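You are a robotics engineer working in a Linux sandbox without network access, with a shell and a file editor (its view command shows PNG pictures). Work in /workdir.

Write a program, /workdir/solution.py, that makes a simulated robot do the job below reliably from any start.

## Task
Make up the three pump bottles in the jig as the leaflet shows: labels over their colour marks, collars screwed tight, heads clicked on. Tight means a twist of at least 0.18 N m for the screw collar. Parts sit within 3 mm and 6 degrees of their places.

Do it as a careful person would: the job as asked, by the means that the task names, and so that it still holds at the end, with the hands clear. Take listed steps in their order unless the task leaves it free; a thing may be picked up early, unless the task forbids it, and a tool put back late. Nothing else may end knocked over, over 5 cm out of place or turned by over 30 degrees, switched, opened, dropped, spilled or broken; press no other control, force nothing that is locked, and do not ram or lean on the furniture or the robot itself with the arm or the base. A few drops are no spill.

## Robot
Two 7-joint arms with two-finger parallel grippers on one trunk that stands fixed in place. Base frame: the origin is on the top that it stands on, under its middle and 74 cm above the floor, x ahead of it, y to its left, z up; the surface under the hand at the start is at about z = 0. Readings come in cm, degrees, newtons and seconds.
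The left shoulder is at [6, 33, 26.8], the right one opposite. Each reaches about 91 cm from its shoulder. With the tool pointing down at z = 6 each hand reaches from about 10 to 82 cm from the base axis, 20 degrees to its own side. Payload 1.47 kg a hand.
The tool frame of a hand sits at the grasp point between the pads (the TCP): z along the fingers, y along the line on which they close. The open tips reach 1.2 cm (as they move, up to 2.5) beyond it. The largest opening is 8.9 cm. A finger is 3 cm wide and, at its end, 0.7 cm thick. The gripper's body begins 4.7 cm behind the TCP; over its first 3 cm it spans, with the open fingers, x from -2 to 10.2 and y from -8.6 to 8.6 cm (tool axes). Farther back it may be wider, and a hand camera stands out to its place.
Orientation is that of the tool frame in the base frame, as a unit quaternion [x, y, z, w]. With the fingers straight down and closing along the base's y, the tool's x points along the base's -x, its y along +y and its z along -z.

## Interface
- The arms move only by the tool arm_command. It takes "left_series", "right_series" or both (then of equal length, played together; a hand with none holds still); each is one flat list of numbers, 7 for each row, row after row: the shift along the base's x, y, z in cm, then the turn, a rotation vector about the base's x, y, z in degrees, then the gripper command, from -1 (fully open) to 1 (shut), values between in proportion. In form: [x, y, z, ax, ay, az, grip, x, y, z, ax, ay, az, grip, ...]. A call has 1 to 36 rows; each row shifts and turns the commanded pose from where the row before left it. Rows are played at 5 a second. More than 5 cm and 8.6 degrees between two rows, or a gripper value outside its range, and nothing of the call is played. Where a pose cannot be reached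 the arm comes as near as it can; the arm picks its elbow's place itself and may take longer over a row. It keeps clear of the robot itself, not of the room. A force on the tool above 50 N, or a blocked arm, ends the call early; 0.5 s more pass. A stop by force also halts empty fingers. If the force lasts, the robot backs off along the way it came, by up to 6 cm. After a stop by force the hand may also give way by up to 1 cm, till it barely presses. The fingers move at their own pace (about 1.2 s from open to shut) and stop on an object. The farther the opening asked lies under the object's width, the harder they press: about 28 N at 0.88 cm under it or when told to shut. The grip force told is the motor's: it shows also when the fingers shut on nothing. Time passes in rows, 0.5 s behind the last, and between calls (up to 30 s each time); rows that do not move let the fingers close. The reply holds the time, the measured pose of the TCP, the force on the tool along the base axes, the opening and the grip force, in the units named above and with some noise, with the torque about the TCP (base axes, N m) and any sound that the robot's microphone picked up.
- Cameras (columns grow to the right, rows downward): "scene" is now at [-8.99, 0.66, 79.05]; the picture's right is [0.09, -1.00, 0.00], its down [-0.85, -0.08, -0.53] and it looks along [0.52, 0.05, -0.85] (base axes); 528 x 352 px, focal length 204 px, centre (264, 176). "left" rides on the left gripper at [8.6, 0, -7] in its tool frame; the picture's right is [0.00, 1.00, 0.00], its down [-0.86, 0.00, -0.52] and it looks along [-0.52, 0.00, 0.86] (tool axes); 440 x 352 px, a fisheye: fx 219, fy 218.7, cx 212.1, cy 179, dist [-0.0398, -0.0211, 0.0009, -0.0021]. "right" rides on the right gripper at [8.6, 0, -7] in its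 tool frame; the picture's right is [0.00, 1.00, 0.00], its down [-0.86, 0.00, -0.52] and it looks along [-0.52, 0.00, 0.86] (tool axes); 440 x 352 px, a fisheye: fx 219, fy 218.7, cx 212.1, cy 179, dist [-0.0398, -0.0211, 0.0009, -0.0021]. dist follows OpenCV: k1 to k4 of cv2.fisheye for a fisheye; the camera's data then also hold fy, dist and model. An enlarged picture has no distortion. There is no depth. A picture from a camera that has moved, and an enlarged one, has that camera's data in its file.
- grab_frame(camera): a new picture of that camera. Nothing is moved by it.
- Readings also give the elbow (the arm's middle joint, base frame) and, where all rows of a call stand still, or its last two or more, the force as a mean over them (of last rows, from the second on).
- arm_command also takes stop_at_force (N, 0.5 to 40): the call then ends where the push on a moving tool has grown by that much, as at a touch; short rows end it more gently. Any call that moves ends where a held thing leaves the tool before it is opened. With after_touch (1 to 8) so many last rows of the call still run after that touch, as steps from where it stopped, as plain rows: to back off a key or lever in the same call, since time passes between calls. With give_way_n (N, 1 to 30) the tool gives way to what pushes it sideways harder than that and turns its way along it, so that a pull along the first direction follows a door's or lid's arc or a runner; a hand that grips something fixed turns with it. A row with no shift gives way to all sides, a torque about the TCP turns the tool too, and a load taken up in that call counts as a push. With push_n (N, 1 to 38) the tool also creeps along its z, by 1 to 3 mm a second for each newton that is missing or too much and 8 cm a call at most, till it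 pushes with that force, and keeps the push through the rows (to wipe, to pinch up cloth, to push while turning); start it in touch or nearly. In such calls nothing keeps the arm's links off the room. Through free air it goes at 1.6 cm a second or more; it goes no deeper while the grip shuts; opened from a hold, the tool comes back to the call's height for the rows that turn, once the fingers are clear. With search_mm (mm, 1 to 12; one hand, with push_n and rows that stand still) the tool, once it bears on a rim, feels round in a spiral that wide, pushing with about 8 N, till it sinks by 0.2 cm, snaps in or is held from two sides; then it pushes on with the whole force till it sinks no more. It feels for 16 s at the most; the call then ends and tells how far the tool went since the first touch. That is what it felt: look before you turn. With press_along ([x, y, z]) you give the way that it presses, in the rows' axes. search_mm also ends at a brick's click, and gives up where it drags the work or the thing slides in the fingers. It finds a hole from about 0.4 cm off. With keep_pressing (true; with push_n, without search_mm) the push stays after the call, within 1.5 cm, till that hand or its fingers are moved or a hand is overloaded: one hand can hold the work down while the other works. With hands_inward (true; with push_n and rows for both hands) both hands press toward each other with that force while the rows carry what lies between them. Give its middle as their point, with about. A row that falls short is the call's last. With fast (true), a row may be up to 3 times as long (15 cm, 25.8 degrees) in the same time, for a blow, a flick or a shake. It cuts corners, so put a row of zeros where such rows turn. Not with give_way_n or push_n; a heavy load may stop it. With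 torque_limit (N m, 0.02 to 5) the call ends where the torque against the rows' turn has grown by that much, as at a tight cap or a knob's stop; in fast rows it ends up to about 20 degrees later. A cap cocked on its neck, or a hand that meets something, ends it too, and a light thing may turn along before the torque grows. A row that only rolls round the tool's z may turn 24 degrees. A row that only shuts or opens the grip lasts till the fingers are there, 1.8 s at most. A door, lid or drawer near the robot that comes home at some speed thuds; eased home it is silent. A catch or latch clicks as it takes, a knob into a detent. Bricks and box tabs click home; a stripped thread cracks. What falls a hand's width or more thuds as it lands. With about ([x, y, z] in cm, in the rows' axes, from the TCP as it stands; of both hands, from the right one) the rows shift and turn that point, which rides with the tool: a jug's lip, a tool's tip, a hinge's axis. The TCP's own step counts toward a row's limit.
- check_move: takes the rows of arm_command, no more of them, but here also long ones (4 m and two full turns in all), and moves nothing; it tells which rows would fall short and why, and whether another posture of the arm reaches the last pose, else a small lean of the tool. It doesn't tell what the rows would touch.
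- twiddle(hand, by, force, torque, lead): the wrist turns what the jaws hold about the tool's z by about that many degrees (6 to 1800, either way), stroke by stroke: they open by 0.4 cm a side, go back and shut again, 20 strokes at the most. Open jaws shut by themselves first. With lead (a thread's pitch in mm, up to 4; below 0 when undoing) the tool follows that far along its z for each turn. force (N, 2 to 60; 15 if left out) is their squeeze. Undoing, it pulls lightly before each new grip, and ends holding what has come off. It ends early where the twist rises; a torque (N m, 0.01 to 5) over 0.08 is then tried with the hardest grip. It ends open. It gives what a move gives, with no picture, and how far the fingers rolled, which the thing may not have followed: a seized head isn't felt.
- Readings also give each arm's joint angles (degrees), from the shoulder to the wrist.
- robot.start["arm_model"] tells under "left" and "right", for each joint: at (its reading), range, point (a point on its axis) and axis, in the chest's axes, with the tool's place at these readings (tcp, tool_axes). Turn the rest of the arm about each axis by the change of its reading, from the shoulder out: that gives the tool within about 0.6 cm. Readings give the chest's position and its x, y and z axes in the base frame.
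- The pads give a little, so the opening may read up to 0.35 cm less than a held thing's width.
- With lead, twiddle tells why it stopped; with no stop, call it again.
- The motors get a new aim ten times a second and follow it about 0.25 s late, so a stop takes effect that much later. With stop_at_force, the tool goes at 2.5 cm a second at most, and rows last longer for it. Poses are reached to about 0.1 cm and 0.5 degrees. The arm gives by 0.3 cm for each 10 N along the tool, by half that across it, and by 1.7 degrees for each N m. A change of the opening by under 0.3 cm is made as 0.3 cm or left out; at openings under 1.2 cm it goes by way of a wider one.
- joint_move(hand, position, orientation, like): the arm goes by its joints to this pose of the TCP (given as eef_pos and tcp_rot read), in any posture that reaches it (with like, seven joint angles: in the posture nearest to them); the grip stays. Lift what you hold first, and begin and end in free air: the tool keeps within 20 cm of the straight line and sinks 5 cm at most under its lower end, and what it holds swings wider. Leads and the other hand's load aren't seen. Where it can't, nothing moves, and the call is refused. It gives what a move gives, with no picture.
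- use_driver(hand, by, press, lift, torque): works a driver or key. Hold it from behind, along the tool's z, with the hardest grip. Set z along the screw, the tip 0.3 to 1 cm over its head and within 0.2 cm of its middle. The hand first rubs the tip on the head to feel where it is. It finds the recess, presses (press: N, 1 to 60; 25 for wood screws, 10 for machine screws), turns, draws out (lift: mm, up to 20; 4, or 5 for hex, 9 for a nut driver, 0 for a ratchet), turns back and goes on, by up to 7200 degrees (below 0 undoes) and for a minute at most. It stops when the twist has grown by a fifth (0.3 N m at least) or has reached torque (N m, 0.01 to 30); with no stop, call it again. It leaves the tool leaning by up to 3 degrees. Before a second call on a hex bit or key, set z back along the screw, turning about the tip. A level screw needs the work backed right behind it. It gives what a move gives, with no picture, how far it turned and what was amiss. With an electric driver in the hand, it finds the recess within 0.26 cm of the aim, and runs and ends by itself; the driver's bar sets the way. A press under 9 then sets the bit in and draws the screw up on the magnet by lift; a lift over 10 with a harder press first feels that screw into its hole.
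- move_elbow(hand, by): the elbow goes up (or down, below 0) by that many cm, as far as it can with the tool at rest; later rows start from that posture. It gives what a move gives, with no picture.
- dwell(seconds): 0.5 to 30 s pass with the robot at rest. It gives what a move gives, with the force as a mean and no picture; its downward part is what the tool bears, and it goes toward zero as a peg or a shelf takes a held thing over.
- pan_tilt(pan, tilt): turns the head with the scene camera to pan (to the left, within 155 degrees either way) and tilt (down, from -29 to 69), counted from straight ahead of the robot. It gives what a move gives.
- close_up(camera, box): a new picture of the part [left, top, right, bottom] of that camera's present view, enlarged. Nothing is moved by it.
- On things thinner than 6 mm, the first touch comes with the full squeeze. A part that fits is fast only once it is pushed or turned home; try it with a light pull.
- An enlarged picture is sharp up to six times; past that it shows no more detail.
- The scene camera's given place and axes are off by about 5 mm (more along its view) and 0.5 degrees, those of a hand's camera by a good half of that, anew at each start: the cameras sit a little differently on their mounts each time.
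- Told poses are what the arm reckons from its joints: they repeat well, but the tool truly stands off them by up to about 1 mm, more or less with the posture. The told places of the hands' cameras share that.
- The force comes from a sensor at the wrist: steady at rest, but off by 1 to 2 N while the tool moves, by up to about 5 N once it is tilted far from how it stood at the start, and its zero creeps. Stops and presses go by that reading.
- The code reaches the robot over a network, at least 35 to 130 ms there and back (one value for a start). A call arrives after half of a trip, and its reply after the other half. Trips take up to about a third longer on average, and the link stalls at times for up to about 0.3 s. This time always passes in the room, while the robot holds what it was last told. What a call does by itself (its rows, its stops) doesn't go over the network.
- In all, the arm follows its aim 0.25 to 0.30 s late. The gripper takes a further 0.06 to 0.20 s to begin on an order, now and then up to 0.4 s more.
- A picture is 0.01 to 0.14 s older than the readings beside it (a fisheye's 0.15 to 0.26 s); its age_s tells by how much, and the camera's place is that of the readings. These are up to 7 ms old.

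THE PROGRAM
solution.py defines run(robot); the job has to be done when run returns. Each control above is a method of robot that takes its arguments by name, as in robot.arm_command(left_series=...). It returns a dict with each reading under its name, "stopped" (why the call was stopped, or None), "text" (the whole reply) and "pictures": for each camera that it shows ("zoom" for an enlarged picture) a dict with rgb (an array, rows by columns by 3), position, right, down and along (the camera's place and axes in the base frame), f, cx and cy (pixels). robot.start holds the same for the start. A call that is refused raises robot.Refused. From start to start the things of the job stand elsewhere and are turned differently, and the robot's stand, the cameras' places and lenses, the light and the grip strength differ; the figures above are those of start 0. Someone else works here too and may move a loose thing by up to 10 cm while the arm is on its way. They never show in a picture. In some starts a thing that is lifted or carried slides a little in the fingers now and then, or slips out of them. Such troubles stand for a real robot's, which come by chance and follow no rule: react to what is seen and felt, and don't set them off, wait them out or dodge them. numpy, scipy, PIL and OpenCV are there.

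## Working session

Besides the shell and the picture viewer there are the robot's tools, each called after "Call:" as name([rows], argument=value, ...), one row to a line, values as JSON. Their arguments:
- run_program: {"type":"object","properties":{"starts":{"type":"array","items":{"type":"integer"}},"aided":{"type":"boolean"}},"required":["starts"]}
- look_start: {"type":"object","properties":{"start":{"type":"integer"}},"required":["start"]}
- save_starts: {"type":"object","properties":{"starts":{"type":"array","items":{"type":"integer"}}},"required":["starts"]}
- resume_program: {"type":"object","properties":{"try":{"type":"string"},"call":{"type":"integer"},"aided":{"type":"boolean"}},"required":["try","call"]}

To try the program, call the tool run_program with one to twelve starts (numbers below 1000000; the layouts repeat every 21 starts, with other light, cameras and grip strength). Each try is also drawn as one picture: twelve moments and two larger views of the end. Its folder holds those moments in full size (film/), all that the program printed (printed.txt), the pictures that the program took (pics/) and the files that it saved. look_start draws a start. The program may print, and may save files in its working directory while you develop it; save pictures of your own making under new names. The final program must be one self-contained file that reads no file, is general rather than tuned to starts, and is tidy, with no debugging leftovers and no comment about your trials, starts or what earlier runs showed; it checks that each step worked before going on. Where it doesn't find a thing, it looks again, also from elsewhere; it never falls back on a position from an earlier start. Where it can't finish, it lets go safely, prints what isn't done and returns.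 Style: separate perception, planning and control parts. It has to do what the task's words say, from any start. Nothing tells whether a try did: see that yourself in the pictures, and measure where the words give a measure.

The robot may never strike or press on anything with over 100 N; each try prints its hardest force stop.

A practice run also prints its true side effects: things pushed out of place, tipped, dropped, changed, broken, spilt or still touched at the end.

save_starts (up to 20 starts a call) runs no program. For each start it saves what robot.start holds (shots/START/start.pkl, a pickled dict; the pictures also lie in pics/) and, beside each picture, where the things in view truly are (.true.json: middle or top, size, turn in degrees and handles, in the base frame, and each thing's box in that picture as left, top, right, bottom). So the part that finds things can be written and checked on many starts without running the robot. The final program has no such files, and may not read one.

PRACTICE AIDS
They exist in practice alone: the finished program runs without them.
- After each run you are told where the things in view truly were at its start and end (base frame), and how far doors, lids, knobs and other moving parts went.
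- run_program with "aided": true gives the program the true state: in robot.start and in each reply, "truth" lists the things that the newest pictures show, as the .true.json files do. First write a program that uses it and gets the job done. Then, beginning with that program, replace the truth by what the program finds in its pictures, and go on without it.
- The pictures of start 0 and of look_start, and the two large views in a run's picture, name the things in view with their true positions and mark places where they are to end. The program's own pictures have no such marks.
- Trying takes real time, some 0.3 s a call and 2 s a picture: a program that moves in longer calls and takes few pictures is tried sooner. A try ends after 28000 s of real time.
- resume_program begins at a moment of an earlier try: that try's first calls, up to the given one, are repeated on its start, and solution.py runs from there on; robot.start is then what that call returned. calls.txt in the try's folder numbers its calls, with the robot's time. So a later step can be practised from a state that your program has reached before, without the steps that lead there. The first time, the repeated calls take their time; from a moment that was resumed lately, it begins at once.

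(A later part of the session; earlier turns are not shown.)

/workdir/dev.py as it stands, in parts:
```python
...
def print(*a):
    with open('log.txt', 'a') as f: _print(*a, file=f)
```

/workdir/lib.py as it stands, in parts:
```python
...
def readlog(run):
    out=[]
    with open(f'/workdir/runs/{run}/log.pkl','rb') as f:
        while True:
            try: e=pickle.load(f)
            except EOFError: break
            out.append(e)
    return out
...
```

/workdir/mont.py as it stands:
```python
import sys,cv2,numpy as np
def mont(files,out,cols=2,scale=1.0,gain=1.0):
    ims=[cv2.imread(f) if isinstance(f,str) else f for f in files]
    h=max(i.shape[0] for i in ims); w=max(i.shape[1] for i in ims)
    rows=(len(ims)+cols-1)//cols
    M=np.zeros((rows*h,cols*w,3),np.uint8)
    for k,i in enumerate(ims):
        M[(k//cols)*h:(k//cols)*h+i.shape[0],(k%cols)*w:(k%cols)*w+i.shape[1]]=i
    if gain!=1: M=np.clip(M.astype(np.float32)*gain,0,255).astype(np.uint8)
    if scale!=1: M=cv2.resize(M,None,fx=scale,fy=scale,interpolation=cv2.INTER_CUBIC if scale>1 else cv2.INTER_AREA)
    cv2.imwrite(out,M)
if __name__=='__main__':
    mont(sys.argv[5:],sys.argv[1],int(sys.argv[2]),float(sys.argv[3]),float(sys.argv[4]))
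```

```bash
cd /workdir; cat t7.py t5.py t4.py t3.py | head -150; ls runs
```

```text
from t5 import *
import sys
def errs(p,T):
    k=p.kind; c=apply(T,k.middle+((1.05,0,0) if k is HEAD else 0)); e=c-np.array(p.true['centre']); tilt=angle(T[:3,2],UP)
    if k is COLLAR and tilt>90: tilt=-(180-tilt)
    dy=wrap(bearing(T[:3,0])-(p.true['yaw']-90),90 if k is BOTTLE else 360) if k.symmetry and not p.true['tilt'] else 0
    return e,tilt,dy
if __name__=='__main__':
  for r in RUNS[int(sys.argv[1]):int(sys.argv[2])]:
    d=load(r); W=world_of(d); V=d.sel('jig',zoom=False)+d.sel('survey',zoom=False); print(r)
    for name,kind in (('pink bottle',BOTTLE),('green bottle',BOTTLE),('blue bottle',BOTTLE),('collar',COLLAR),('head',HEAD)):
        S=sightings(W,V,Part(kind,pose(),name.split()[0] if kind is BOTTLE else None))
        for s,X in enumerate(S[:1 if kind is BOTTLE else 5]):
            p,e0=ptrue(d,name,X); q=Part(kind,pose(),p.colour); t0=time.time()
            f=search_pose(W,q,X,V); t1=time.time()
            if not f: continue
            e,tilt,dy=errs(p,f.T)
            out='  %-12s s%d fit %.2f n%d '%(name,s,f.score,len(f.edges))
            if e0>kind.size: print(out,'FALSE',X-d.bench[:3,3]); continue
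            out+='e%s tilt %.0f/%.0f dy %.0f (%.1fs)'%(e,tilt,p.true['tilt'],dy,t1-t0)
            Z=[v for v in d.sel('part') if np.linalg.norm(v.note[2][:2]-p.middle[:2])<.1]
            if Z:
                g=search_pose(W,q,W.grounded(apply(f.T,kind.middle)),Z); e,tilt,dy=errs(p,g.T)
                out+=' | Z %.2f n%d e%s tilt %.0f dy %.1f'%(g.score,len(g.edges),e,tilt,dy)
            print(out); q.T=f.T; W.parts.append(q)
    for q in W.parts:
        if q.kind is BOTTLE and q.tilt<5:
            p,_=ptrue(d,q.name,q.middle); c=label_chances(W,q,V); k=round(wrap(p.true['yaw']-90-bearing(q.T[:3,0]))/90)%4
            print('LABEL',r,np.roll(c,-k))
    print('MARKS',read_marks(W,V+d.sel('jig',zoom=True)))
from t4 import *
def ptrue(d,name,X):
    c=[p for p in d.parts if p.name==name]; p=min(c,key=lambda p:np.linalg.norm(np.array(p.true['centre'])[:2]-X[:2])); return p,np.linalg.norm(np.array(p.true['centre'])[:2]-X[:2])
def world_of(d):
    return World(d.bench,find_leaflet(d.sel('scene','scene',False)[0],d.bench))
if __name__=='__main__':
  for r in RUNS:
    d=load(r); W=world_of(d); V=d.sel('jig',zoom=False)+d.sel('survey',zoom=False); out=r[9:]+': '
    for name,kind in (('pink bottle',BOTTLE),('green bottle',BOTTLE),('blue bottle',BOTTLE),('collar',COLLAR),('head',HEAD)):
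        S=sightings(W,V,name,kind); out+=name[0]+'['
        for s,X in S[:6]:
            p,e=ptrue(d,name,X); out+='%.2f%s '%(s,'*' if e>kind.size else '')
        out+='] '
        for p in d.parts:
            if p.name==name: W.parts.append(p)
    print(out)
from t3 import *
exec(open('gather.py').read().split('def run')[0])
def load(r):
    d=Data(r); calib(d)
    for h in ('left','right'): balance(d.cams.cameras[h],d.sel('jig',h,True),d.bench)
    balance(d.cams.cameras['scene'],d.sel('scene','scene',True),d.bench)
    d.parts=[]
    for t in d.truth:
        p=true_pose(t)
        if p: p.true=t; d.parts.append(p)
    return d
if __name__=='__main__':
    S={}
    for r in RUNS:
        d=load(r); print(r,[d.cams.cameras[c].white.round() for c in ('left','right','scene')])
        W=World(d.bench)
        for v in d.sel('part')+d.sel('survey',zoom=False):
            N=(smoothed(v)+3)/(v.camera.white+3); allm=v.cover(d.parts+[t for t in W.fixtures() if t.name in('jig','rack','post','pegs')]); big=cv2.dilate(allm,np.ones((7,7),np.uint8))
            def add(k,px):
                if len(px): S.setdefault(k+('' if v.zoom else '_s'),[]).append(px[np.random.randint(len(px),size=min(len(px),60))])
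            for p in d.parts:
                if p.tilt or p.kind is INSERT and not v.zoom: continue
                m=np.zeros_like(allm)
                for pc in p.pieces[:3]: v.paint(m,apply(p.T,pc.points))
                m=cv2.erode(m,np.ones((7,7) if v.zoom else (3,3),np.uint8))&~v.cover([q for q in d.parts if q is not p]+[t for t in W.fixtures() if t.name in('jig','rack') and p.kind is not INSERT])
                add(p.colour or p.kind.name,N[m>0])
            for k,g in(('board',grid((-16.5,12.5),(-36.5,36.5),.9,.5)),('table',grid((-30,-18),(-40,50),0,.5)),('table',grid((-18,12),(38,55),0,.5))):
                val,seen=v.read(N,apply(d.bench,g),big); add(k,val[seen])
            val,seen=v.read(N,apply(d.bench,grid((5.5,8.5),(18.5,35.5),10.3,.3)),cv2.dilate(v.cover(d.parts),np.ones((5,5),np.uint8))); add('rack',val[seen])
    S={k:np.vstack(v) for k,v in S.items()}; pickle.dump(S,open('v/col.pkl','wb'))
    col=dict(pink=(180,0,255),green=(0,200,0),blue=(255,80,0),collar=(0,220,255),head=(0,0,0),insert=(200,200,0),board=(160,130,110),table=(120,170,210),rack=(0,80,160))
    ims=[]
    for suf in ('','_s'):
      for mode in (0,1):
        im=np.full((520,760,3),255,np.uint8)
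        for k in col:
            if k+suf not in S: continue
            L=np.log(S[k+suf]); a=L[:,0]-L[:,1]; b=L[:,2]-L[:,1]; l=np.log(S[k+suf].mean(1))
            if suf=='' and mode==0 or suf and mode==0: print(k+suf,len(a),'a',np.percentile(a,[5,50,95]),'b',np.percentile(b,[5,50,95]),'l',np.percentile(l,[5,50,95]))
            x,y=(a*200+380,260-b*180) if mode==0 else ((b-a)*160+380,100-l*150)
            for u,w in list(zip(x,y))[::max(1,len(x)//2500)]: cv2.circle(im,(int(u),int(w)),1,col[k],-1)
        ims.append(im)
    mont(ims,'v/a.png',2)
from lib import *
RUNS=['014_start%d'%i for i in (1,5,13,14)]+['015_start%d'%i for i in (0,2,3,4,6,8,10,11,12,16,18,19)]
def calib(d,verbose=False):
    bench,q=find_bench(d.views[[v.camera.name for v in d.views].index('scene')]); out={}
    jt=np.array([t for t in d.truth if 'jig' in t['name']][0]['centre'])*[1,1,0]
    for h in ('left','right'):
        V=d.sel('jig',h,True); b=centre_jig(V[0],bench); t0=time.time()
        f=Fit(JigTop,b,V,None,(2,2,.05,.05,.05,3),(1.0,.6,.3,.2,.15),cameras=[V[0].camera]); c=V[0].camera.correction; out[h]=f.T
        per=[Fit(JigTop,f.T,[v],None,(2,2,.001,.001,.001,3),(.2,.15)).T[:2,3]-f.T[:2,3] for v in V]
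        if verbose: print(d.run[4:],h[0],'err',f.T[:3,3]-jt,'%.2f'%bearing(f.T[:,0]),'cam',c[:3,3],np.degrees(rot_log(c[:3,:3])),'sc %.2f'%f.score,'per %.3f'%np.abs(per).max())
    V=d.sel('scene','scene',True); b=out['right']; Fit.MOUNT_SPREAD=(.5,.5,.8,.5,.5,.5)
    f0=centre_jig(V[0],b); V[0].camera.correction=inverse(V[0].told)@b@inverse(f0)@V[0].told
    f=Fit(JigTop,b,V,None,(.001,)*6,(.6,.3,.2),cameras=[V[0].camera]); Fit.MOUNT_SPREAD=(.3,.3,.4,.4,.4,.4)
    d.bench=b; return out
def showfit(f,sc=1):
    ims=[]
    for e in f.edges:
        im=np.clip(bgr(e.view)*1.3,0,255).astype(np.uint8); im=cv2.resize(im,None,fx=sc,fy=sc)
        for p,t,s in zip(e.view.project(apply(f.T,e.points)),e.targets,e.strength):
            cv2.circle(im,tuple(np.rint((t+.5)*sc-.5).astype(int)),1,(0,int(255*s),int(255*(1-s))),-1); q=np.rint((p+.5)*sc-.5).astype(int); im[min(q[1],im.shape[0]-1),min(q[0],im.shape[1]-1)]=(255,0,255)
        ims.append(im)
    return ims
if __name__=='__main__':
    for r in RUNS: calib(Data(r),True)
002_start1
003_start0
005_start0
006_start0
007_start5
008_start17
009_start17
010_start17
011_start17
012_start17
013_start17
014_start1
014_start13
014_start14
014_start5
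015_start0
015_start10
015_start11
015_start12
015_start16
015_start18
015_start19
015_start2
015_start3
015_start4
015_start6
015_start8
```

View /workdir/start0/pics/000_scene.png

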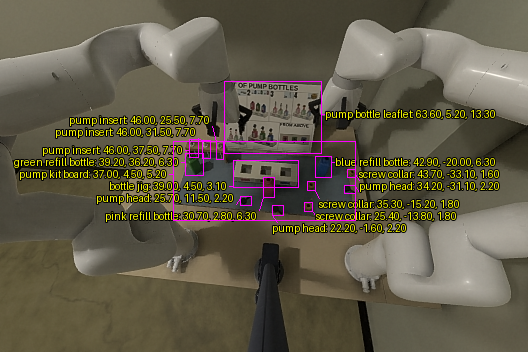

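```bash
cd /workdir; cat exp_util.py | head -90; cat exp4.py exp6.py exp7.py exp8.py; tail -30 runs/013_start17/printed.txt | cut -c1-260
```

```text
AM={'left': {'at': [50.29, -18.67, -13.11, 122.42, -4.31, 75.86, -141.08], 'range': [[-175.0, 175.0], [-116.0, 118.0], [-175.0, 175.0], [-3.0, 181.0], [-175.0, 175.0], [-95.0, 178.0], [-175.0, 175.0]], 'point': [[6.0, 33.0, 0.0], [6.0, 33.0, 0.0], [0.01, 40.21, 27.76], [4.02, 37.25, 29.4], [31.7, 15.66, 28.51], [31.7, 15.66, 28.51], [37.61, 10.89, 18.8]], 'axis': [[0.0, 0.0, -1.0], [0.7693, 0.6389, 0.0], [0.2045, -0.2462, -0.9474], [0.612, 0.7875, -0.0726], [-0.7545, 0.6089, 0.2448], [0.6281, 0.7782, 0.0002], [0.0002, -0.0005, 1.0]], 'slides': [False, False, False, False, False, False, False], 'tcp': [37.61, 10.9, 3.82], 'tool_axes': [[-1.0, -0.0001, 0.0002], [-0.0001, 1.0, 0.0005], [-0.0002, 0.0005, -1.0]]}, 'right': {'at': [72.93, -30.3, -62.75, 120.7, -27.48, 75.81, -159.02], 'range': [[-175.0, 175.0], [-116.0, 118.0], [-175.0, 175.0], [-3.0, 181.0], [-175.0, 175.0], [-95.0, 178.0], [-175.0, 175.0]], 'point': [[6.0, -33.0, 0.0], [6.0, -33.0, 0.0], [1.66, -47.13, 25.3], [6.73, -46.52, 26.51], [40.6, -37.39, 24.89], [40.6, -37.39, 24.89], [47.72, -34.66, 15.21]], 'axis': [[0.0, 0.0, 1.0], [-0.9559, 0.2935, 0.0], [-0.1481, -0.4823, 0.8634], [-0.2124, 0.8682, 0.4485], [0.9061, 0.3468, -0.2422], [-0.3572, 0.934, 0.001], [0.0024, 0.002, -1.0]], 'slides': [False, False, False, False, False, False, False], 'tcp': [47.76, -34.63, 0.23], 'tool_axes': [[-1.0, 0.0009, -0.0024], [0.0009, 1.0, 0.002], [0.0024, 0.002, -1.0]]}}
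import pickle, time
np.set_printoptions(precision=2,suppress=True,linewidth=170)
def DOWN(yaw=180): return axes(-UP,level(yaw))
class X:
    def __init__(s,robot):
        s.robot=robot; s.r=robot.start; s.log=[]
        s.kin={h:Kinematics(robot.start.get('arm_model',AM)[h],np.array([0,0,26.81])) for h in ('left','right')}
        s.g={h:1 if s.r[h+'_grasp_force']>10 else 1-2*s.r[h+'_grip_width']/8.9 for h in ('left','right')}
    def T(s,h): return pose(Rotation.from_quat(s.r[h+'_tcp_rot']).as_matrix(),s.r[h+'_eef_pos'])
    def q(s,h): return np.radians(s.r[h+'_joint angles'])
    def rec(s,r):
        s.r=r; s.log.append({k:v for k,v in r.items() if k!='pictures'}); return r
    def move(s,h,T,step=4,ang=8,hold=0,**kw):
        A=s.T(h); d,a=gap(A,T); n=max(1,math.ceil(max(d/step,a/ang)))
        row=list((T[:3,3]-A[:3,3])/n)+list(np.degrees(rot_log(T[:3,:3]@A[:3,:3].T))/n)+[float(np.clip(s.g[h],-1,1))]
        pred=s.kin[h].follow([s.q(h)],np.array([[between(A,T,(k+1)/(2*n)) for k in range(2*n)]]))[0][0,-1]
        s.rec(s.robot.arm_command(**{h+'_series':row*n+([0]*6+row[-1:])*hold},**kw))
        if s.r['stopped'] or gap(s.T(h),T)[0]>.3: print('move',h,s.r['time'],'err',np.round(gap(s.T(h),T),2),'q',np.degrees(s.q(h)),'dq',np.degrees(s.q(h)-pred),'F',s.r[h+'_force'],s.r['stopped'])
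    def grip(s,h,w):
        s.g[h]=float(np.clip(1-2*w/8.9,-1,1)); s.rec(s.robot.arm_command(**{h+'_series':[0]*6+[s.g[h]]})); print('grip',h,w,s.r[h+'_grip_width'],s.r[h+'_grasp_force'],s.r['time'])
    def jm(s,h,T,j3=0):
        k=s.kin[h]; b=bearing(T[:3,3]-T[:3,2]*20-k.shoulder)*(1 if h=='right' else -1)
        seeds=np.radians([[b,-10,j3,110,j5,80,j7] for j7 in (-120,0,120) for j5 in (0,-70,70)])
        Q,ok=k.solve(T,seeds); Q=Q[ok]; q=Q[np.argmin(np.abs(Q[:,2]-math.radians(j3))+.3*np.abs(Q[:,4]))]
        try: s.rec(s.robot.joint_move(hand=h,position=list(T[:3,3]),orientation=list(Rotation.from_matrix(T[:3,:3]).as_quat()),like=list(np.degrees(q))))
        except s.robot.Refused as e: print('REFUSED',e); return
        if s.r['stopped']: print('jm',h,s.r['time'],'err',np.round(gap(s.T(h),T),2),'q',np.degrees(s.q(h)),'dq',np.degrees(s.q(h)-q),s.r['stopped'])
    def shot(s,c,name,box=None):
        r=s.robot.grab_frame(camera=c) if box is None else s.robot.close_up(camera=c,box=[float(b) for b in box])
        p=r['pictures'][c if box is None else 'zoom']
        pickle.dump(dict(pic=p,state=s.log[-1] if s.log else None,truth=r.get('truth')),open(name+'.pkl','wb')); return p
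def zoom(x,cam,name,pt,size):
    T=x.T(cam); p=apply(T,[8.6,0,-7]); R=T[:3,:3]@np.array([[0,1,0],[-.856,0,-.518],[-.518,0,.856]]).T
    c=(np.array(pt,float)-p)@R; r=np.hypot(c[0],c[1]); t=math.atan2(r,c[2]); td=t*(1-.0398*t*t-.0211*t**4)
    u,v=219*td*c[0]/r+212.1,219*td*c[1]/r+179; h=219*size/2/np.linalg.norm(c)
    return x.shot(cam,name,[max(u-h*1.25,0),max(v-h,0),min(u+h*1.25,440),min(v+h,352)])
def info(x,h): 
    print('   ',x.r[h+'_eef_pos'],'F',x.r[h+'_force'],'M',x.r[h+'_wrist_torque'],'w',x.r[h+'_grip_width'],x.r[h+'_grasp_force'],[l for l in x.r['text'].split('\n') if not l.startswith(('left','right','chest','head pan','time','hardest','stops so'))])
def info(x,h): 
    print('  ',x.r[h+'_eef_pos'],x.r[h+'_force'],x.r[h+'_wrist_torque'],x.r[h+'_grip_width'],[l[:90] for l in x.r['text'].split('\n') if not l.startswith(('left_','right_','left joints','right joints','chest','head pan','time','hardest','stops so'))])
def tr(x,f): print([(t['name'],t['centre'],t['yaw'],t['tilt'],t['foot_top_z']) for t in x.robot.grab_frame(camera='scene')['truth'] if f(t)])
def run(robot):
    x=X(robot); R='right'; L='left'; print([k for k in robot.start if 'arm' in k])
    def side(name,pt,size): zoom(x,L,name,pt,size)
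    x.move(R,pose(DOWN(0),[33,-8,32.5])); side('c3',[33,-8,30.7],5)
    x.move(L,pose(axes([0,-1,-.3],UP),[39,2,9.5]))
    x.move(R,pose(DOWN(0),[39.05,-14.05,22]));  side('a0',[39,-14,12],14); side('a1',[39,-14,14.5],6); zoom(x,R,'a2',[39,-14,18],8)
    x.move(R,pose(DOWN(0),[39.05,-14.05,14]),step=.4,stop_at_force=4); info(x,R); side('a3',[39,-14,14],8)
    x.rec(robot.arm_command(right_series=[0,0,0,0,0,0,1]*5,push_n=8,search_mm=3)); info(x,R);side('a4',[39,-14,14],8)
    for i in range(3):
        x.rec(robot.twiddle(hand=R,by=720,force=20,torque=0.25,lead=3)); info(x,R); print(x.r['time'],np.degrees(x.q(R))); side(f't{i}',[39,-14,14],8)
def run(robot):
    x=X(robot); R='right'; L='left'
    def side(name,pt,size): zoom(x,L,name,pt,size)
    def fine(T):
        for i in range(4):
            x.move(R,T,hold=1); e=x.T(R)[:3,3]-T[:3,3]; print('e',e,round(gap(x.T(R),T)[1],2),end='; ')
            if np.abs(e[:2]).max()<.025: break
        print()
    for dx,dy in [(.2,0),(.2,.12),(.2,-.12),(.1,.1),(.1,-.1)]:
        T=pose(DOWN(-150),[39.07+dx,-14.03+dy,20.5]); fine(T)
        x.move(R,shifted(T,[0,0,-2]),step=.2,stop_at_force=3); info(x,R)
        if x.r[R+'_eef_pos'][2]<19.8: break
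    side('h7',[39,-14,17],7)
    for i in range(14):
        x.rec(robot.arm_command(right_series=[0,0,-.15,0,0,0,1]+[0,0,0,0,0,0,1]*2)); info(x,R)
        if x.r[R+'_force'][2]>34: break
    side('h8',[39,-14,17],7)
    for i in range(16):
        x.rec(robot.arm_command(right_series=[0,0,.25,0,0,0,1]+[0,0,0,0,0,0,1]*2)); info(x,R)
        if x.r[R+'_force'][2]<-3 or i>10: break
    x.rec(robot.arm_command(right_series=[0,0,0,0,0,2,1]*4+[0,0,0,0,0,0,1]*2)); info(x,R)
    x.grip(R,4.5); T=x.T(R); x.move(R,shifted(T,[0,0,6])); side('h9',[39,-14,16],7); print([t for t in robot.grab_frame(camera=R)['truth'] if t['centre'][2]>7 and t['centre'][1]<0])
def run(robot):
    x=X(robot); R='right'; L='left'
    def side(name,pt,size): zoom(x,L,name,pt,size)
    x.grip(R,0.0); T=pose(DOWN(-150),[39.07,-14.03,22.5]); x.move(R,T); x.move(R,shifted(T,[0,0,-3]),step=.2,stop_at_force=2); info(x,R); side('h7',[39,-14,17],7)
    for i in range(22):
        x.rec(robot.arm_command(right_series=[0,0,-.15,0,0,0,1]+[0,0,0,0,0,0,1]*2)); info(x,R)
        if x.r[R+'_force'][2]>37: break
    side('h8',[39,-14,17],7)
    x.move(R,shifted(T,[0,0,4])); side('h9',[39,-14,17],7); tr(x,lambda t:t['centre'][2]>7 and t['centre'][1]<-10)
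    x.grip(R,4); T=pose(DOWN(-143),[39.07,-14.03,19.2]); x.move(R,shifted(T,[0,0,3])); x.move(R,T,step=1); x.grip(R,0); info(x,R)
    for i in range(4):
        x.rec(robot.arm_command(right_series=[0,0,0,0,0,2,1]+[0,0,0,0,0,0,1]*2)); info(x,R)
    tr(x,lambda t:t['centre'][2]>7 and t['centre'][1]<-10)
    for i in range(4):
        x.rec(robot.arm_command(right_series=[0,0,.1,0,0,0,1]+[0,0,0,0,0,0,1]*2)); info(x,R)
    x.grip(R,4);x.move(R,shifted(T,[0,0,5]));side('h6',[39,-14,17],7)
def run(robot):
    x=X(robot); R='right'; L='left'
    x.move(R,pose(DOWN(100),x.T(R)[:3,3])); x.grip(R,0); info(x,R)
    for i in range(26):
        x.rec(robot.arm_command(right_series=[0,0,0,0,0,-1.0 if i<12 else -3,1]+[0,0,0,0,0,0,1]*2)); print(round(bearing(x.T(R)[:3,0]),1),x.r[R+'_wrist_torque'][2],x.r.get('heard'),x.r['stopped'],end=' | ')
        if i%9==8: tr(x,lambda t:t['centre'][2]>7 and t['centre'][1]<-10 or 'jig' in t['name'])
    x.grip(R,4.5); x.move(R,pose(DOWN(0),[39,-14,25])); tr(x,lambda t:t['centre'][2]>7 and t['centre'][1]<-10 or 'jig' in t['name'])
    x.grip(R,0); x.move(R,pose(DOWN(0),[31,-16,25])); x.move(R,pose(DOWN(0),[31,-16,5])); x.move(R,pose(DOWN(0),[35,-16,5]),step=.4,stop_at_force=25);info(x,R)
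    x.move(R,pose(DOWN(0),[30,-16,12])); tr(x,lambda t:'jig' in t['name'])
grip right 0 3.17 27.6 207.1
   [39.14, -13.98, 14.95] [0.1, -0.1, -0.4] [0.02, 0.0, 0.0] 3.17 []
99.3 0.01 None None | 98.3 0.07 None None | 97.6 0.18 None None | 96.5 0.19 None None | 95.7 0.17 None None | 94.1 0.06 None None | 93.4 0.09 None None | 92.3 0.1 None None | 91.6 0.15 None None | [('blue refill bottle', [39.0, -14.0, 7.7], -93.0, 0, [2.3, 13.
90.6 0.32 None None | 89.9 0.38 None None | 88.8 0.47 None None | 86.2 0.54 None None | 83.1 0.52 None None | 80.0 0.45 None None | 76.9 0.43 None None | 74.0 0.41 None None | 70.7 0.38 None None | [('blue refill bottle', [39.0, -14.0, 7.7], -93.0, 0, [2.3, 13
67.8 0.33 None None | 64.7 0.3 None None | 61.8 0.25 None None | 58.4 0.19 None None | 55.3 0.1 None None | 52.7 0.22 None None | 50.1 0.55 None None | 47.0 0.53 None None | grip right 4.5 4.51 0.1 240.4
[('blue refill bottle', [39.0, -14.0, 7.7], -92.0, 0, [2.3, 13.1]), ('pump insert', [39.0, -14.0, 10.5], -93.0, 0, [4.3, 16.7]), ('screw collar', [39.0, -14.0, 12.7], -57.0, 0, [11.8, 13.6]), ('bottle jig', [39.0, -5.5, 3.1], -90.0, 0, [0.9, 5.3])]
grip right 0 0.0 15.7 244.0
move right 246.8 err [1.25 2.85] q [ -4.3 -15.8  43.4 162.7  20.8  27.9  20.4] dq [ 0.94 -2.67 -0.12  0.45  1.78 -0.78 -0.3 ] F [3.3, -2.3, 16.6] None
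move right 248.7 err [2.16 2.84] q [ -7.3 -12.7  44.  161.3  17.6  26.2  20.6] dq [ 5.57 -7.3  -0.68  5.18  9.49 -1.76 -3.9 ] F [-2.6, -0.8, 2.9] stopped in row 7 (right hand): the force on the tool changed by as much as was asked; the commanded pose now lies 
   [32.93, -15.92, 5.6] [-2.6, -0.8, 2.9] [0.09, -0.24, -0.06] 0.0 ['stopped in row 7 (right hand): the force on the tool changed by as much as was asked; the ']
[('bottle jig', [39.0, -5.5, 3.1], -90.0, 0, [0.9, 5.3])]
```

```bash
cd /workdir; python3 - <<'E'
from lib import *
log=readlog('015_start18')
for name,kw,r in log[:8]:
    if isinstance(r,dict): print(name,kw,[k for k in r.keys()]); print(r.get('text','')[:900] if name!='start' else '')
E
grep -h -i "heard\|left the tool\|slip\|stopped" runs/0{08,09,10,11,12,13}_start17/printed.txt | cut -c1-200 | head -30
```

```text
start {} ['stopped', 'text', 'time', 'left_eef_pos', 'left_tcp_rot', 'left_force', 'left_wrist_torque', 'left_grip_width', 'left_grasp_force', 'left_joint angles', 'left_elbow', 'right_eef_pos', 'right_tcp_rot', 'right_force', 'right_wrist_torque', 'right_grip_width', 'right_grasp_force', 'right_joint angles', 'right_elbow', 'chest position', 'chest axes', 'head pan, tilt', 'truth', 'pictures', 'arm_model']

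joint_move {'hand': 'left', 'position': [30.442008140433614, 41.8825237264674, 32.80000000000001], 'orientation': [0.9800150153835457, 0.17280308871154038, 0.09704061013690424, -0.01711087779154748], 'like': [8.28274889048952, -57.32919286360691, -16.293518848097936, 144.18186373291329, -17.33270293089383, 81.30570996501429, 19.03740035732249]} ['stopped', 'text', 'time', 'left_eef_pos', 'left_tcp_rot', 'left_force', 'left_wrist_torque', 'left_grip_width', 'left_grasp_force', 'left_joint angles', 'left_elbow', 'right_eef_pos', 'right_tcp_rot', 'right_force', 'right_wrist_torque', 'right_grip_width', 'right_grasp_force', 'right_joint angles', 'right_elbow', 'chest position', 'chest axes', 'head pan, tilt', 'truth', 'pictures']
time: 4.5
left_eef_pos: [30.44, 41.88, 32.79]
left_tcp_rot: [0.98, 0.172, 0.097, -0.019]
left_force: [-0.1, -0.1, 0.1]
left_wrist_torque: [0.01, -0.02, 0.0]
left_grip_width: 8.89
left_grasp_force: 0.0
left_joint angles: [6.0, -56.7, -14.9, 144.3, -16.0, 80.8, 17.5]
left_elbow: [-15.51, 36.6, 47.11]
right_eef_pos: [38.23, -8.77, 31.89]
right_tcp_rot: [-0.001, 1.0, -0.002, 0.003]
right_force: [0.0, 0.0, 0.1]
right_wrist_torque: [0.0, -0.01, 0.01]
right_grip_width: 8.89
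right_grasp_force: 0.1
right_joint angles: [45.2, -15.0, -7.1, 117.5, -2.2, 77.3, -141.3]
right_elbow: [4.7, -35.29, 56.5]
chest position: [0.01, -0.01, 26.8]
chest axes: [[1.0, 0.0, 0.0], [0.0, 1.0, 0.0], [0.0, 0.0, 1.0]]
head pan, tilt: [9.5, 57.8]
joint_move {'hand': 'right', 'position': [29.574002462952897, -22.02192519474181, 32.80000000000001], 'orientation': [0.9715446933780132, 0.21538627304097707, 0.0962018829719422, -0.021327443991080296], 'like': [20.792068189783592, -54.18704244630942, 2.5278924813537773, 144.888561740245, 2.6052826598376155, 77.97660136580963, -2.81636088559781]} ['stopped', 'text', 'time', 'left_eef_pos', 'left_tcp_rot', 'left_force', 'left_wrist_torque', 'left_grip_width', 'left_grasp_force', 'left_joint angles', 'left_elbow', 'right_eef_pos', 'right_tcp_rot', 'right_force', 'right_wrist_torque', 'right_grip_width', 'right_grasp_force', 'right_joint angles', 'right_elbow', 'chest position', 'chest axes', 'head pan, tilt', 'truth', 'pictures']
time: 8.3
left_eef_pos: [30.45, 41.88, 32.78]
left_tcp_rot: [0.98, 0.172, 0.097, -0.019]
left_force: [-0.2, -0.1, 0.2]
left_wrist_torque: [0.02, -0.03, 0.0]
left_grip_width: 8.89
left_grasp_force: 0.1
left_joint angles: [6.0, -56.7, -15.0, 144.3, -16.0, 80.8, 17.5]
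left_elbow: [-15.39, 36.61, 47.1]
right_eef_pos: [29.58, -22.02, 32.8]
right_tcp_rot: [0.971, 0.216, 0.096, -0.021]
right_force: [-0.4, 0.2, 0.0]
right_wrist_torque: [-0.02, -0.05, 0.0]
right_grip_width: 8.89
right_grasp_force: 0.1
right_joint angles: [20.4, -54.2, 2.7, 144.9, 2.9, 78.0, -3.3]
right_elbow: [-13.48, -39.99, 48.21]
chest position: [0.01, -0.01, 26.8]
chest axes: [[1.0, 0.0, 0.0], [0.0, 1.0, 0.0], [0.0, 0.0, 1.0]]
head pan, tilt: [9.5, 57.8]
dwell {'seconds': 0.5} ['stopped', 'text', 'time', 'left_eef_pos', 'left_tcp_rot', 'left_force', 'left_mean force', 'left_wrist_torque', 'left_grip_width', 'left_grasp_force', 'left_joint angles', 'left_elbow', 'right_eef_pos', 'right_tcp_rot', 'right_force', 'right_mean force', 'right_wrist_torque', 'right_grip_width', 'right_grasp_force', 'right_joint angles', 'right_elbow', 'chest position', 'chest axes', 'head pan, tilt', 'truth', 'pictures']
time: 9.4
left_eef_pos: [30.45, 41.88, 32.78]
left_tcp_rot: [0.98, 0.172, 0.097, -0.019]
left_force: [-0.1, -0.3, 0.1]
left_mean force: [-0.15, -0.21, 0.15]
left_wrist_torque: [0.04, -0.02, 0.01]
left_grip_width: 8.89
left_grasp_force: 0.0
left_joint angles: [6.0, -56.7, -15.0, 144.3, -16.0, 80.8, 17.5]
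left_elbow: [-15.39, 36.61, 47.1]
right_eef_pos: [29.61, -22.02, 32.81]
right_tcp_rot: [0.971, 0.217, 0.096, -0.021]
right_force: [-0.5, 0.2, 0.0]
right_mean force: [-0.44, 0.12, -0.02]
right_wrist_torque: [-0.02, -0.06, 0.0]
right_grip_width: 8.89
right_grasp_force: 0.0
right_joint angles: [20.4, -54.1, 2.7, 144.8, 2.9, 78.0, -3.4]
right_elbow: [-13.48, -39.99, 48.21]
chest position: [0.01, -0.01, 26.8]
chest axes: [[1.0, 0.0, 0.0], [0.0, 1.0, 0.0], [0.0, 0.0, 1.0]]
head pan, tilt: [9.5, 57.8]
grab_frame {'camera': 'scene'} ['stopped', 'text', 'taken', 'truth', 'pictures']
taken
close_up {'camera': 'scene', 'box': [221.4834111906246, 135.78995814630815, 332.68538774097067, 209.92460917987222]} ['stopped', 'text', '4.75 times; it has an f, cx and cy of its own', 'truth', 'pictures']
4.75 times; it has an f, cx and cy of its own
joint_move {'hand': 'left', 'position': [36.7530689719144, 11.649965059247847, 36.872319830172714], 'orientation': [0.9407701149377774, -0.33805882325922343, -0.021021647329728513, -0.015030409179224744], 'like': [36.440016949349875, -17.21328686477864, -0.8129130401475566, 110.87336892611128, -1.2307571193344444, 89.12260845938272, -3.816953467580024]} ['stopped', 'text', 'time', 'left_eef_pos', 'left_tcp_rot', 'left_force', 'left_wrist_torque', 'left_grip_width', 'left_grasp_force', 'left_joint angles', 'left_elbow', 'right_eef_pos', 'right_tcp_rot', 'right_force', 'right_wrist_torque', 'right_grip_width', 'right_grasp_force', 'right_joint angles', 'right_elbow', 'chest position', 'chest axes', 'head pan, tilt', 'truth', 'pictures']
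time: 12.4
left_eef_pos: [36.85, 11.78, 36.85]
left_tcp_rot: [0.941, -0.336, -0.021, -0.016]
left_force: [0.1, 0.0, 0.1]
left_wrist_torque: [-0.01, 0.0, 0.0]
left_grip_width: 8.89
left_grasp_force: 0.0
left_joint angles: [33.2, -17.2, 1.7, 110.9, -0.7, 89.1, -4.5]
left_elbow: [2.9, 34.89, 56.29]
right_eef_pos: [29.61, -22.02, 32.81]
right_tcp_rot: [0.971, 0.217, 0.096, -0.021]
right_force: [-0.3, 0.0, 0.1]
right_wrist_torque: [0.0, -0.03, 0.01]
right_grip_width: 8.89
right_grasp_force: 0.2
right_joint angles: [20.4, -54.1, 2.7, 144.8, 2.9, 78.0, -3.4]
right_elbow: [-13.4, -39.99, 48.21]
chest position: [0.01, -0.01, 26.8]
chest axes: [[1.0, 0.0, 0.0], [0.0, 1.0, 0.0], [0.0, 0.0, 1.0]]
head pan, tilt: [9.5, 57.8]
move right 24.2 err [2.45 0.2 ] q [  0.7  -5.8  29.5 145.2   4.5  39.9 116.8] dq [ 0.47 -3.99 -0.34 -1.26  2.94  4.79 -1.98] F [0.4, 1.6, 0.4] stopped in row 11 (right hand): the force on the tool cha
    [39.05, -13.92, 10.45] F [0.4, 1.6, 0.4] M [0.11, -0.1, 0.05] w 4.4 27.3 ["stopped in row 11 (right hand): the force on the tool changed by as much as was asked; the commanded pose now lies on the
move left 56.1 err [2.46 0.21] q [ 32.9  25.1  26.   97.  -12.3  60.5  32.7] dq [-0.22 -1.87  0.31 -1.68  1.2   3.08 -1.  ] F [-0.4, -0.3, 0.6] stopped in row 12 (left hand): the force on the tool cha
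    [39.08, -13.95, 16.46] F [-0.4, -0.3, 0.6] M [-0.01, -0.03, 0.0] w 1.36 27.6 ["stopped in row 12 (left hand): the force on the tool changed by as much as was asked; the commanded pose now lies on 
move right 91.0 err [1.39 0.16] q [  6.1 -12.1  23.3 141.8   6.3  49.4  24.9] dq [ 0.24 -1.62 -0.5  -1.14  0.52  2.59 -0.44] F [-0.1, -0.2, 0.3] stopped in row 18 (right hand): the force on the tool c
    [39.09, -14.0, 15.39] F [-0.1, -0.2, 0.3] M [0.03, -0.02, 0.0] w 3.04 27.9 ["stopped in row 18 (right hand): the force on the tool changed by as much as was asked; the commanded pose now lies on t
    [39.13, -14.03, 15.0] F [-0.2, -0.2, -0.5] M [0.04, -0.01, -0.01] w 4.6 0.0 ['fingers rolled: 178.0', 'strokes: 4', 'stopped: the twist at the wrist rose to the torque asked for']
    [39.12, -14.0, 14.98] F [0.4, 0.1, -0.1] M [-0.02, 0.07, -0.01] w 4.69 0.1 ['fingers rolled: 2.0', 'strokes: 2', 'stopped: the twist at the wrist rose to the torque asked for']
move right 228.8 err [3.07 0.29] q [-33.6 -29.3  57.4 135.9  27.5  63.7 157. ] dq [ 1.56 -2.34 -3.87 -3.21 -0.48  5.79 -0.49] F [0.5, -0.2, 0.5] stopped in row 9 (right hand): the force on the tool ch
    [39.14, -13.96, 20.07] F [0.5, -0.2, 0.5] M [0.01, 0.04, -0.01] w 2.6 27.7 ["stopped in row 9 (right hand): the force on the tool changed by as much as was asked; the commanded pose now lies on th
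move right 232.1 err [1.41 0.38] q [-33.9 -29.1  57.7 136.   27.5  63.4 157.5] dq [ 0.75 -1.22 -1.82 -1.36 -0.03  2.72  0.13] F [0.0, -0.1, -0.5] stopped in row 6 (right hand): the force on the tool c
    [39.19, -13.97, 19.91] F [0.0, -0.1, -0.5] M [0.01, 0.02, -0.01] w 2.6 28.0 ["stopped in row 6 (right hand): the force on the tool changed by as much as was asked; the commanded pose now lies on t
move right 238.0 err [1.41 0.17] q [-33.8 -28.8  57.8 135.8  27.3  63.3 157.2] dq [ 0.82 -1.04 -1.85 -1.46 -0.16  2.66 -0.4 ] F [-0.1, 0.0, -0.4] stopped in row 6 (right hand): the force on the tool c
    [39.26, -13.94, 19.91] F [-0.1, 0.0, -0.4] M [0.02, 0.01, 0.0] w 2.6 27.9 ["stopped in row 6 (right hand): the force on the tool changed by as much as was asked; the commanded pose now lies on the
move right 240.7 err [1.46 0.36] q [-33.9 -29.   57.5 135.9  27.3  63.6 157.4] dq [ 0.56 -1.16 -1.72 -1.58 -0.11  2.96  0.09] F [0.0, 0.1, -0.5] stopped in row 5 (right hand): the force on the tool ch
    [39.25, -14.1, 19.96] F [0.0, 0.1, -0.5] M [-0.01, 0.02, -0.01] w 2.6 28.2 ["stopped in row 5 (right hand): the force on the tool changed by as much as was asked; the commanded pose now lies on th
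move right 244.4 err [1.4  0.29] q [-33.7 -28.8  57.7 135.9  27.2  63.4 157.2] dq [ 0.6  -0.89 -1.69 -1.53 -0.31  2.72 -0.39] F [0.2, 0.0, 0.0] stopped in row 6 (right hand): the force on the tool cha
    [39.2, -13.95, 19.9] F [0.2, 0.0, 0.0] M [0.01, 0.05, -0.01] w 2.6 28.4 ["stopped in row 6 (right hand): the force on the tool changed by as much as was asked; the commanded pose now lies on the r
move right 249.2 err [1.39 0.17] q [-33.5 -28.9  57.4 136.1  27.3  63.3 157.1] dq [ 0.68 -0.91 -1.64 -1.52 -0.18  2.62 -0.23] F [0.1, 0.0, 0.0] stopped in row 5 (right hand): the force on the tool cha
    [39.18, -14.05, 19.89] F [0.1, 0.0, 0.0] M [0.02, 0.02, -0.01] w 2.6 27.9 ["stopped in row 5 (right hand): the force on the tool changed by as much as was asked; the commanded pose now lies on the
move right 290.8 err [1.44 0.26] q [-32.8 -29.4  56.1 134.9  26.7  65.2 157.8] dq [ 0.35 -0.74 -1.41 -1.78 -0.43  2.7   0.23] F [0.1, -0.3, -0.3] stopped in row 10 (right hand): the force on the tool 
   [39.12, -13.98, 20.94] [0.1, -0.3, -0.3] [0.01, 0.05, 0.0] 0.0 ['stopped in row 10 (right hand): the force on the tool changed by as much as was asked; the']
   [39.45, -13.88, 20.46] [-3.8, -2.7, 23.3] [-0.1, 0.17, 0.0] 0.0 ['heard: snap']
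move right 248.7 err [2.16 2.84] q [ -7.3 -12.7  44.  161.3  17.6  26.2  20.6] dq [ 5.57 -7.3  -0.68  5.18  9.49 -1.76 -3.9 ] F [-2.6, -0.8, 2.9] stopped in row 7 (right hand): the force on the tool c
   [32.93, -15.92, 5.6] [-2.6, -0.8, 2.9] [0.09, -0.24, -0.06] 0.0 ['stopped in row 7 (right hand): the force on the tool changed by as much as was asked; the ']
```

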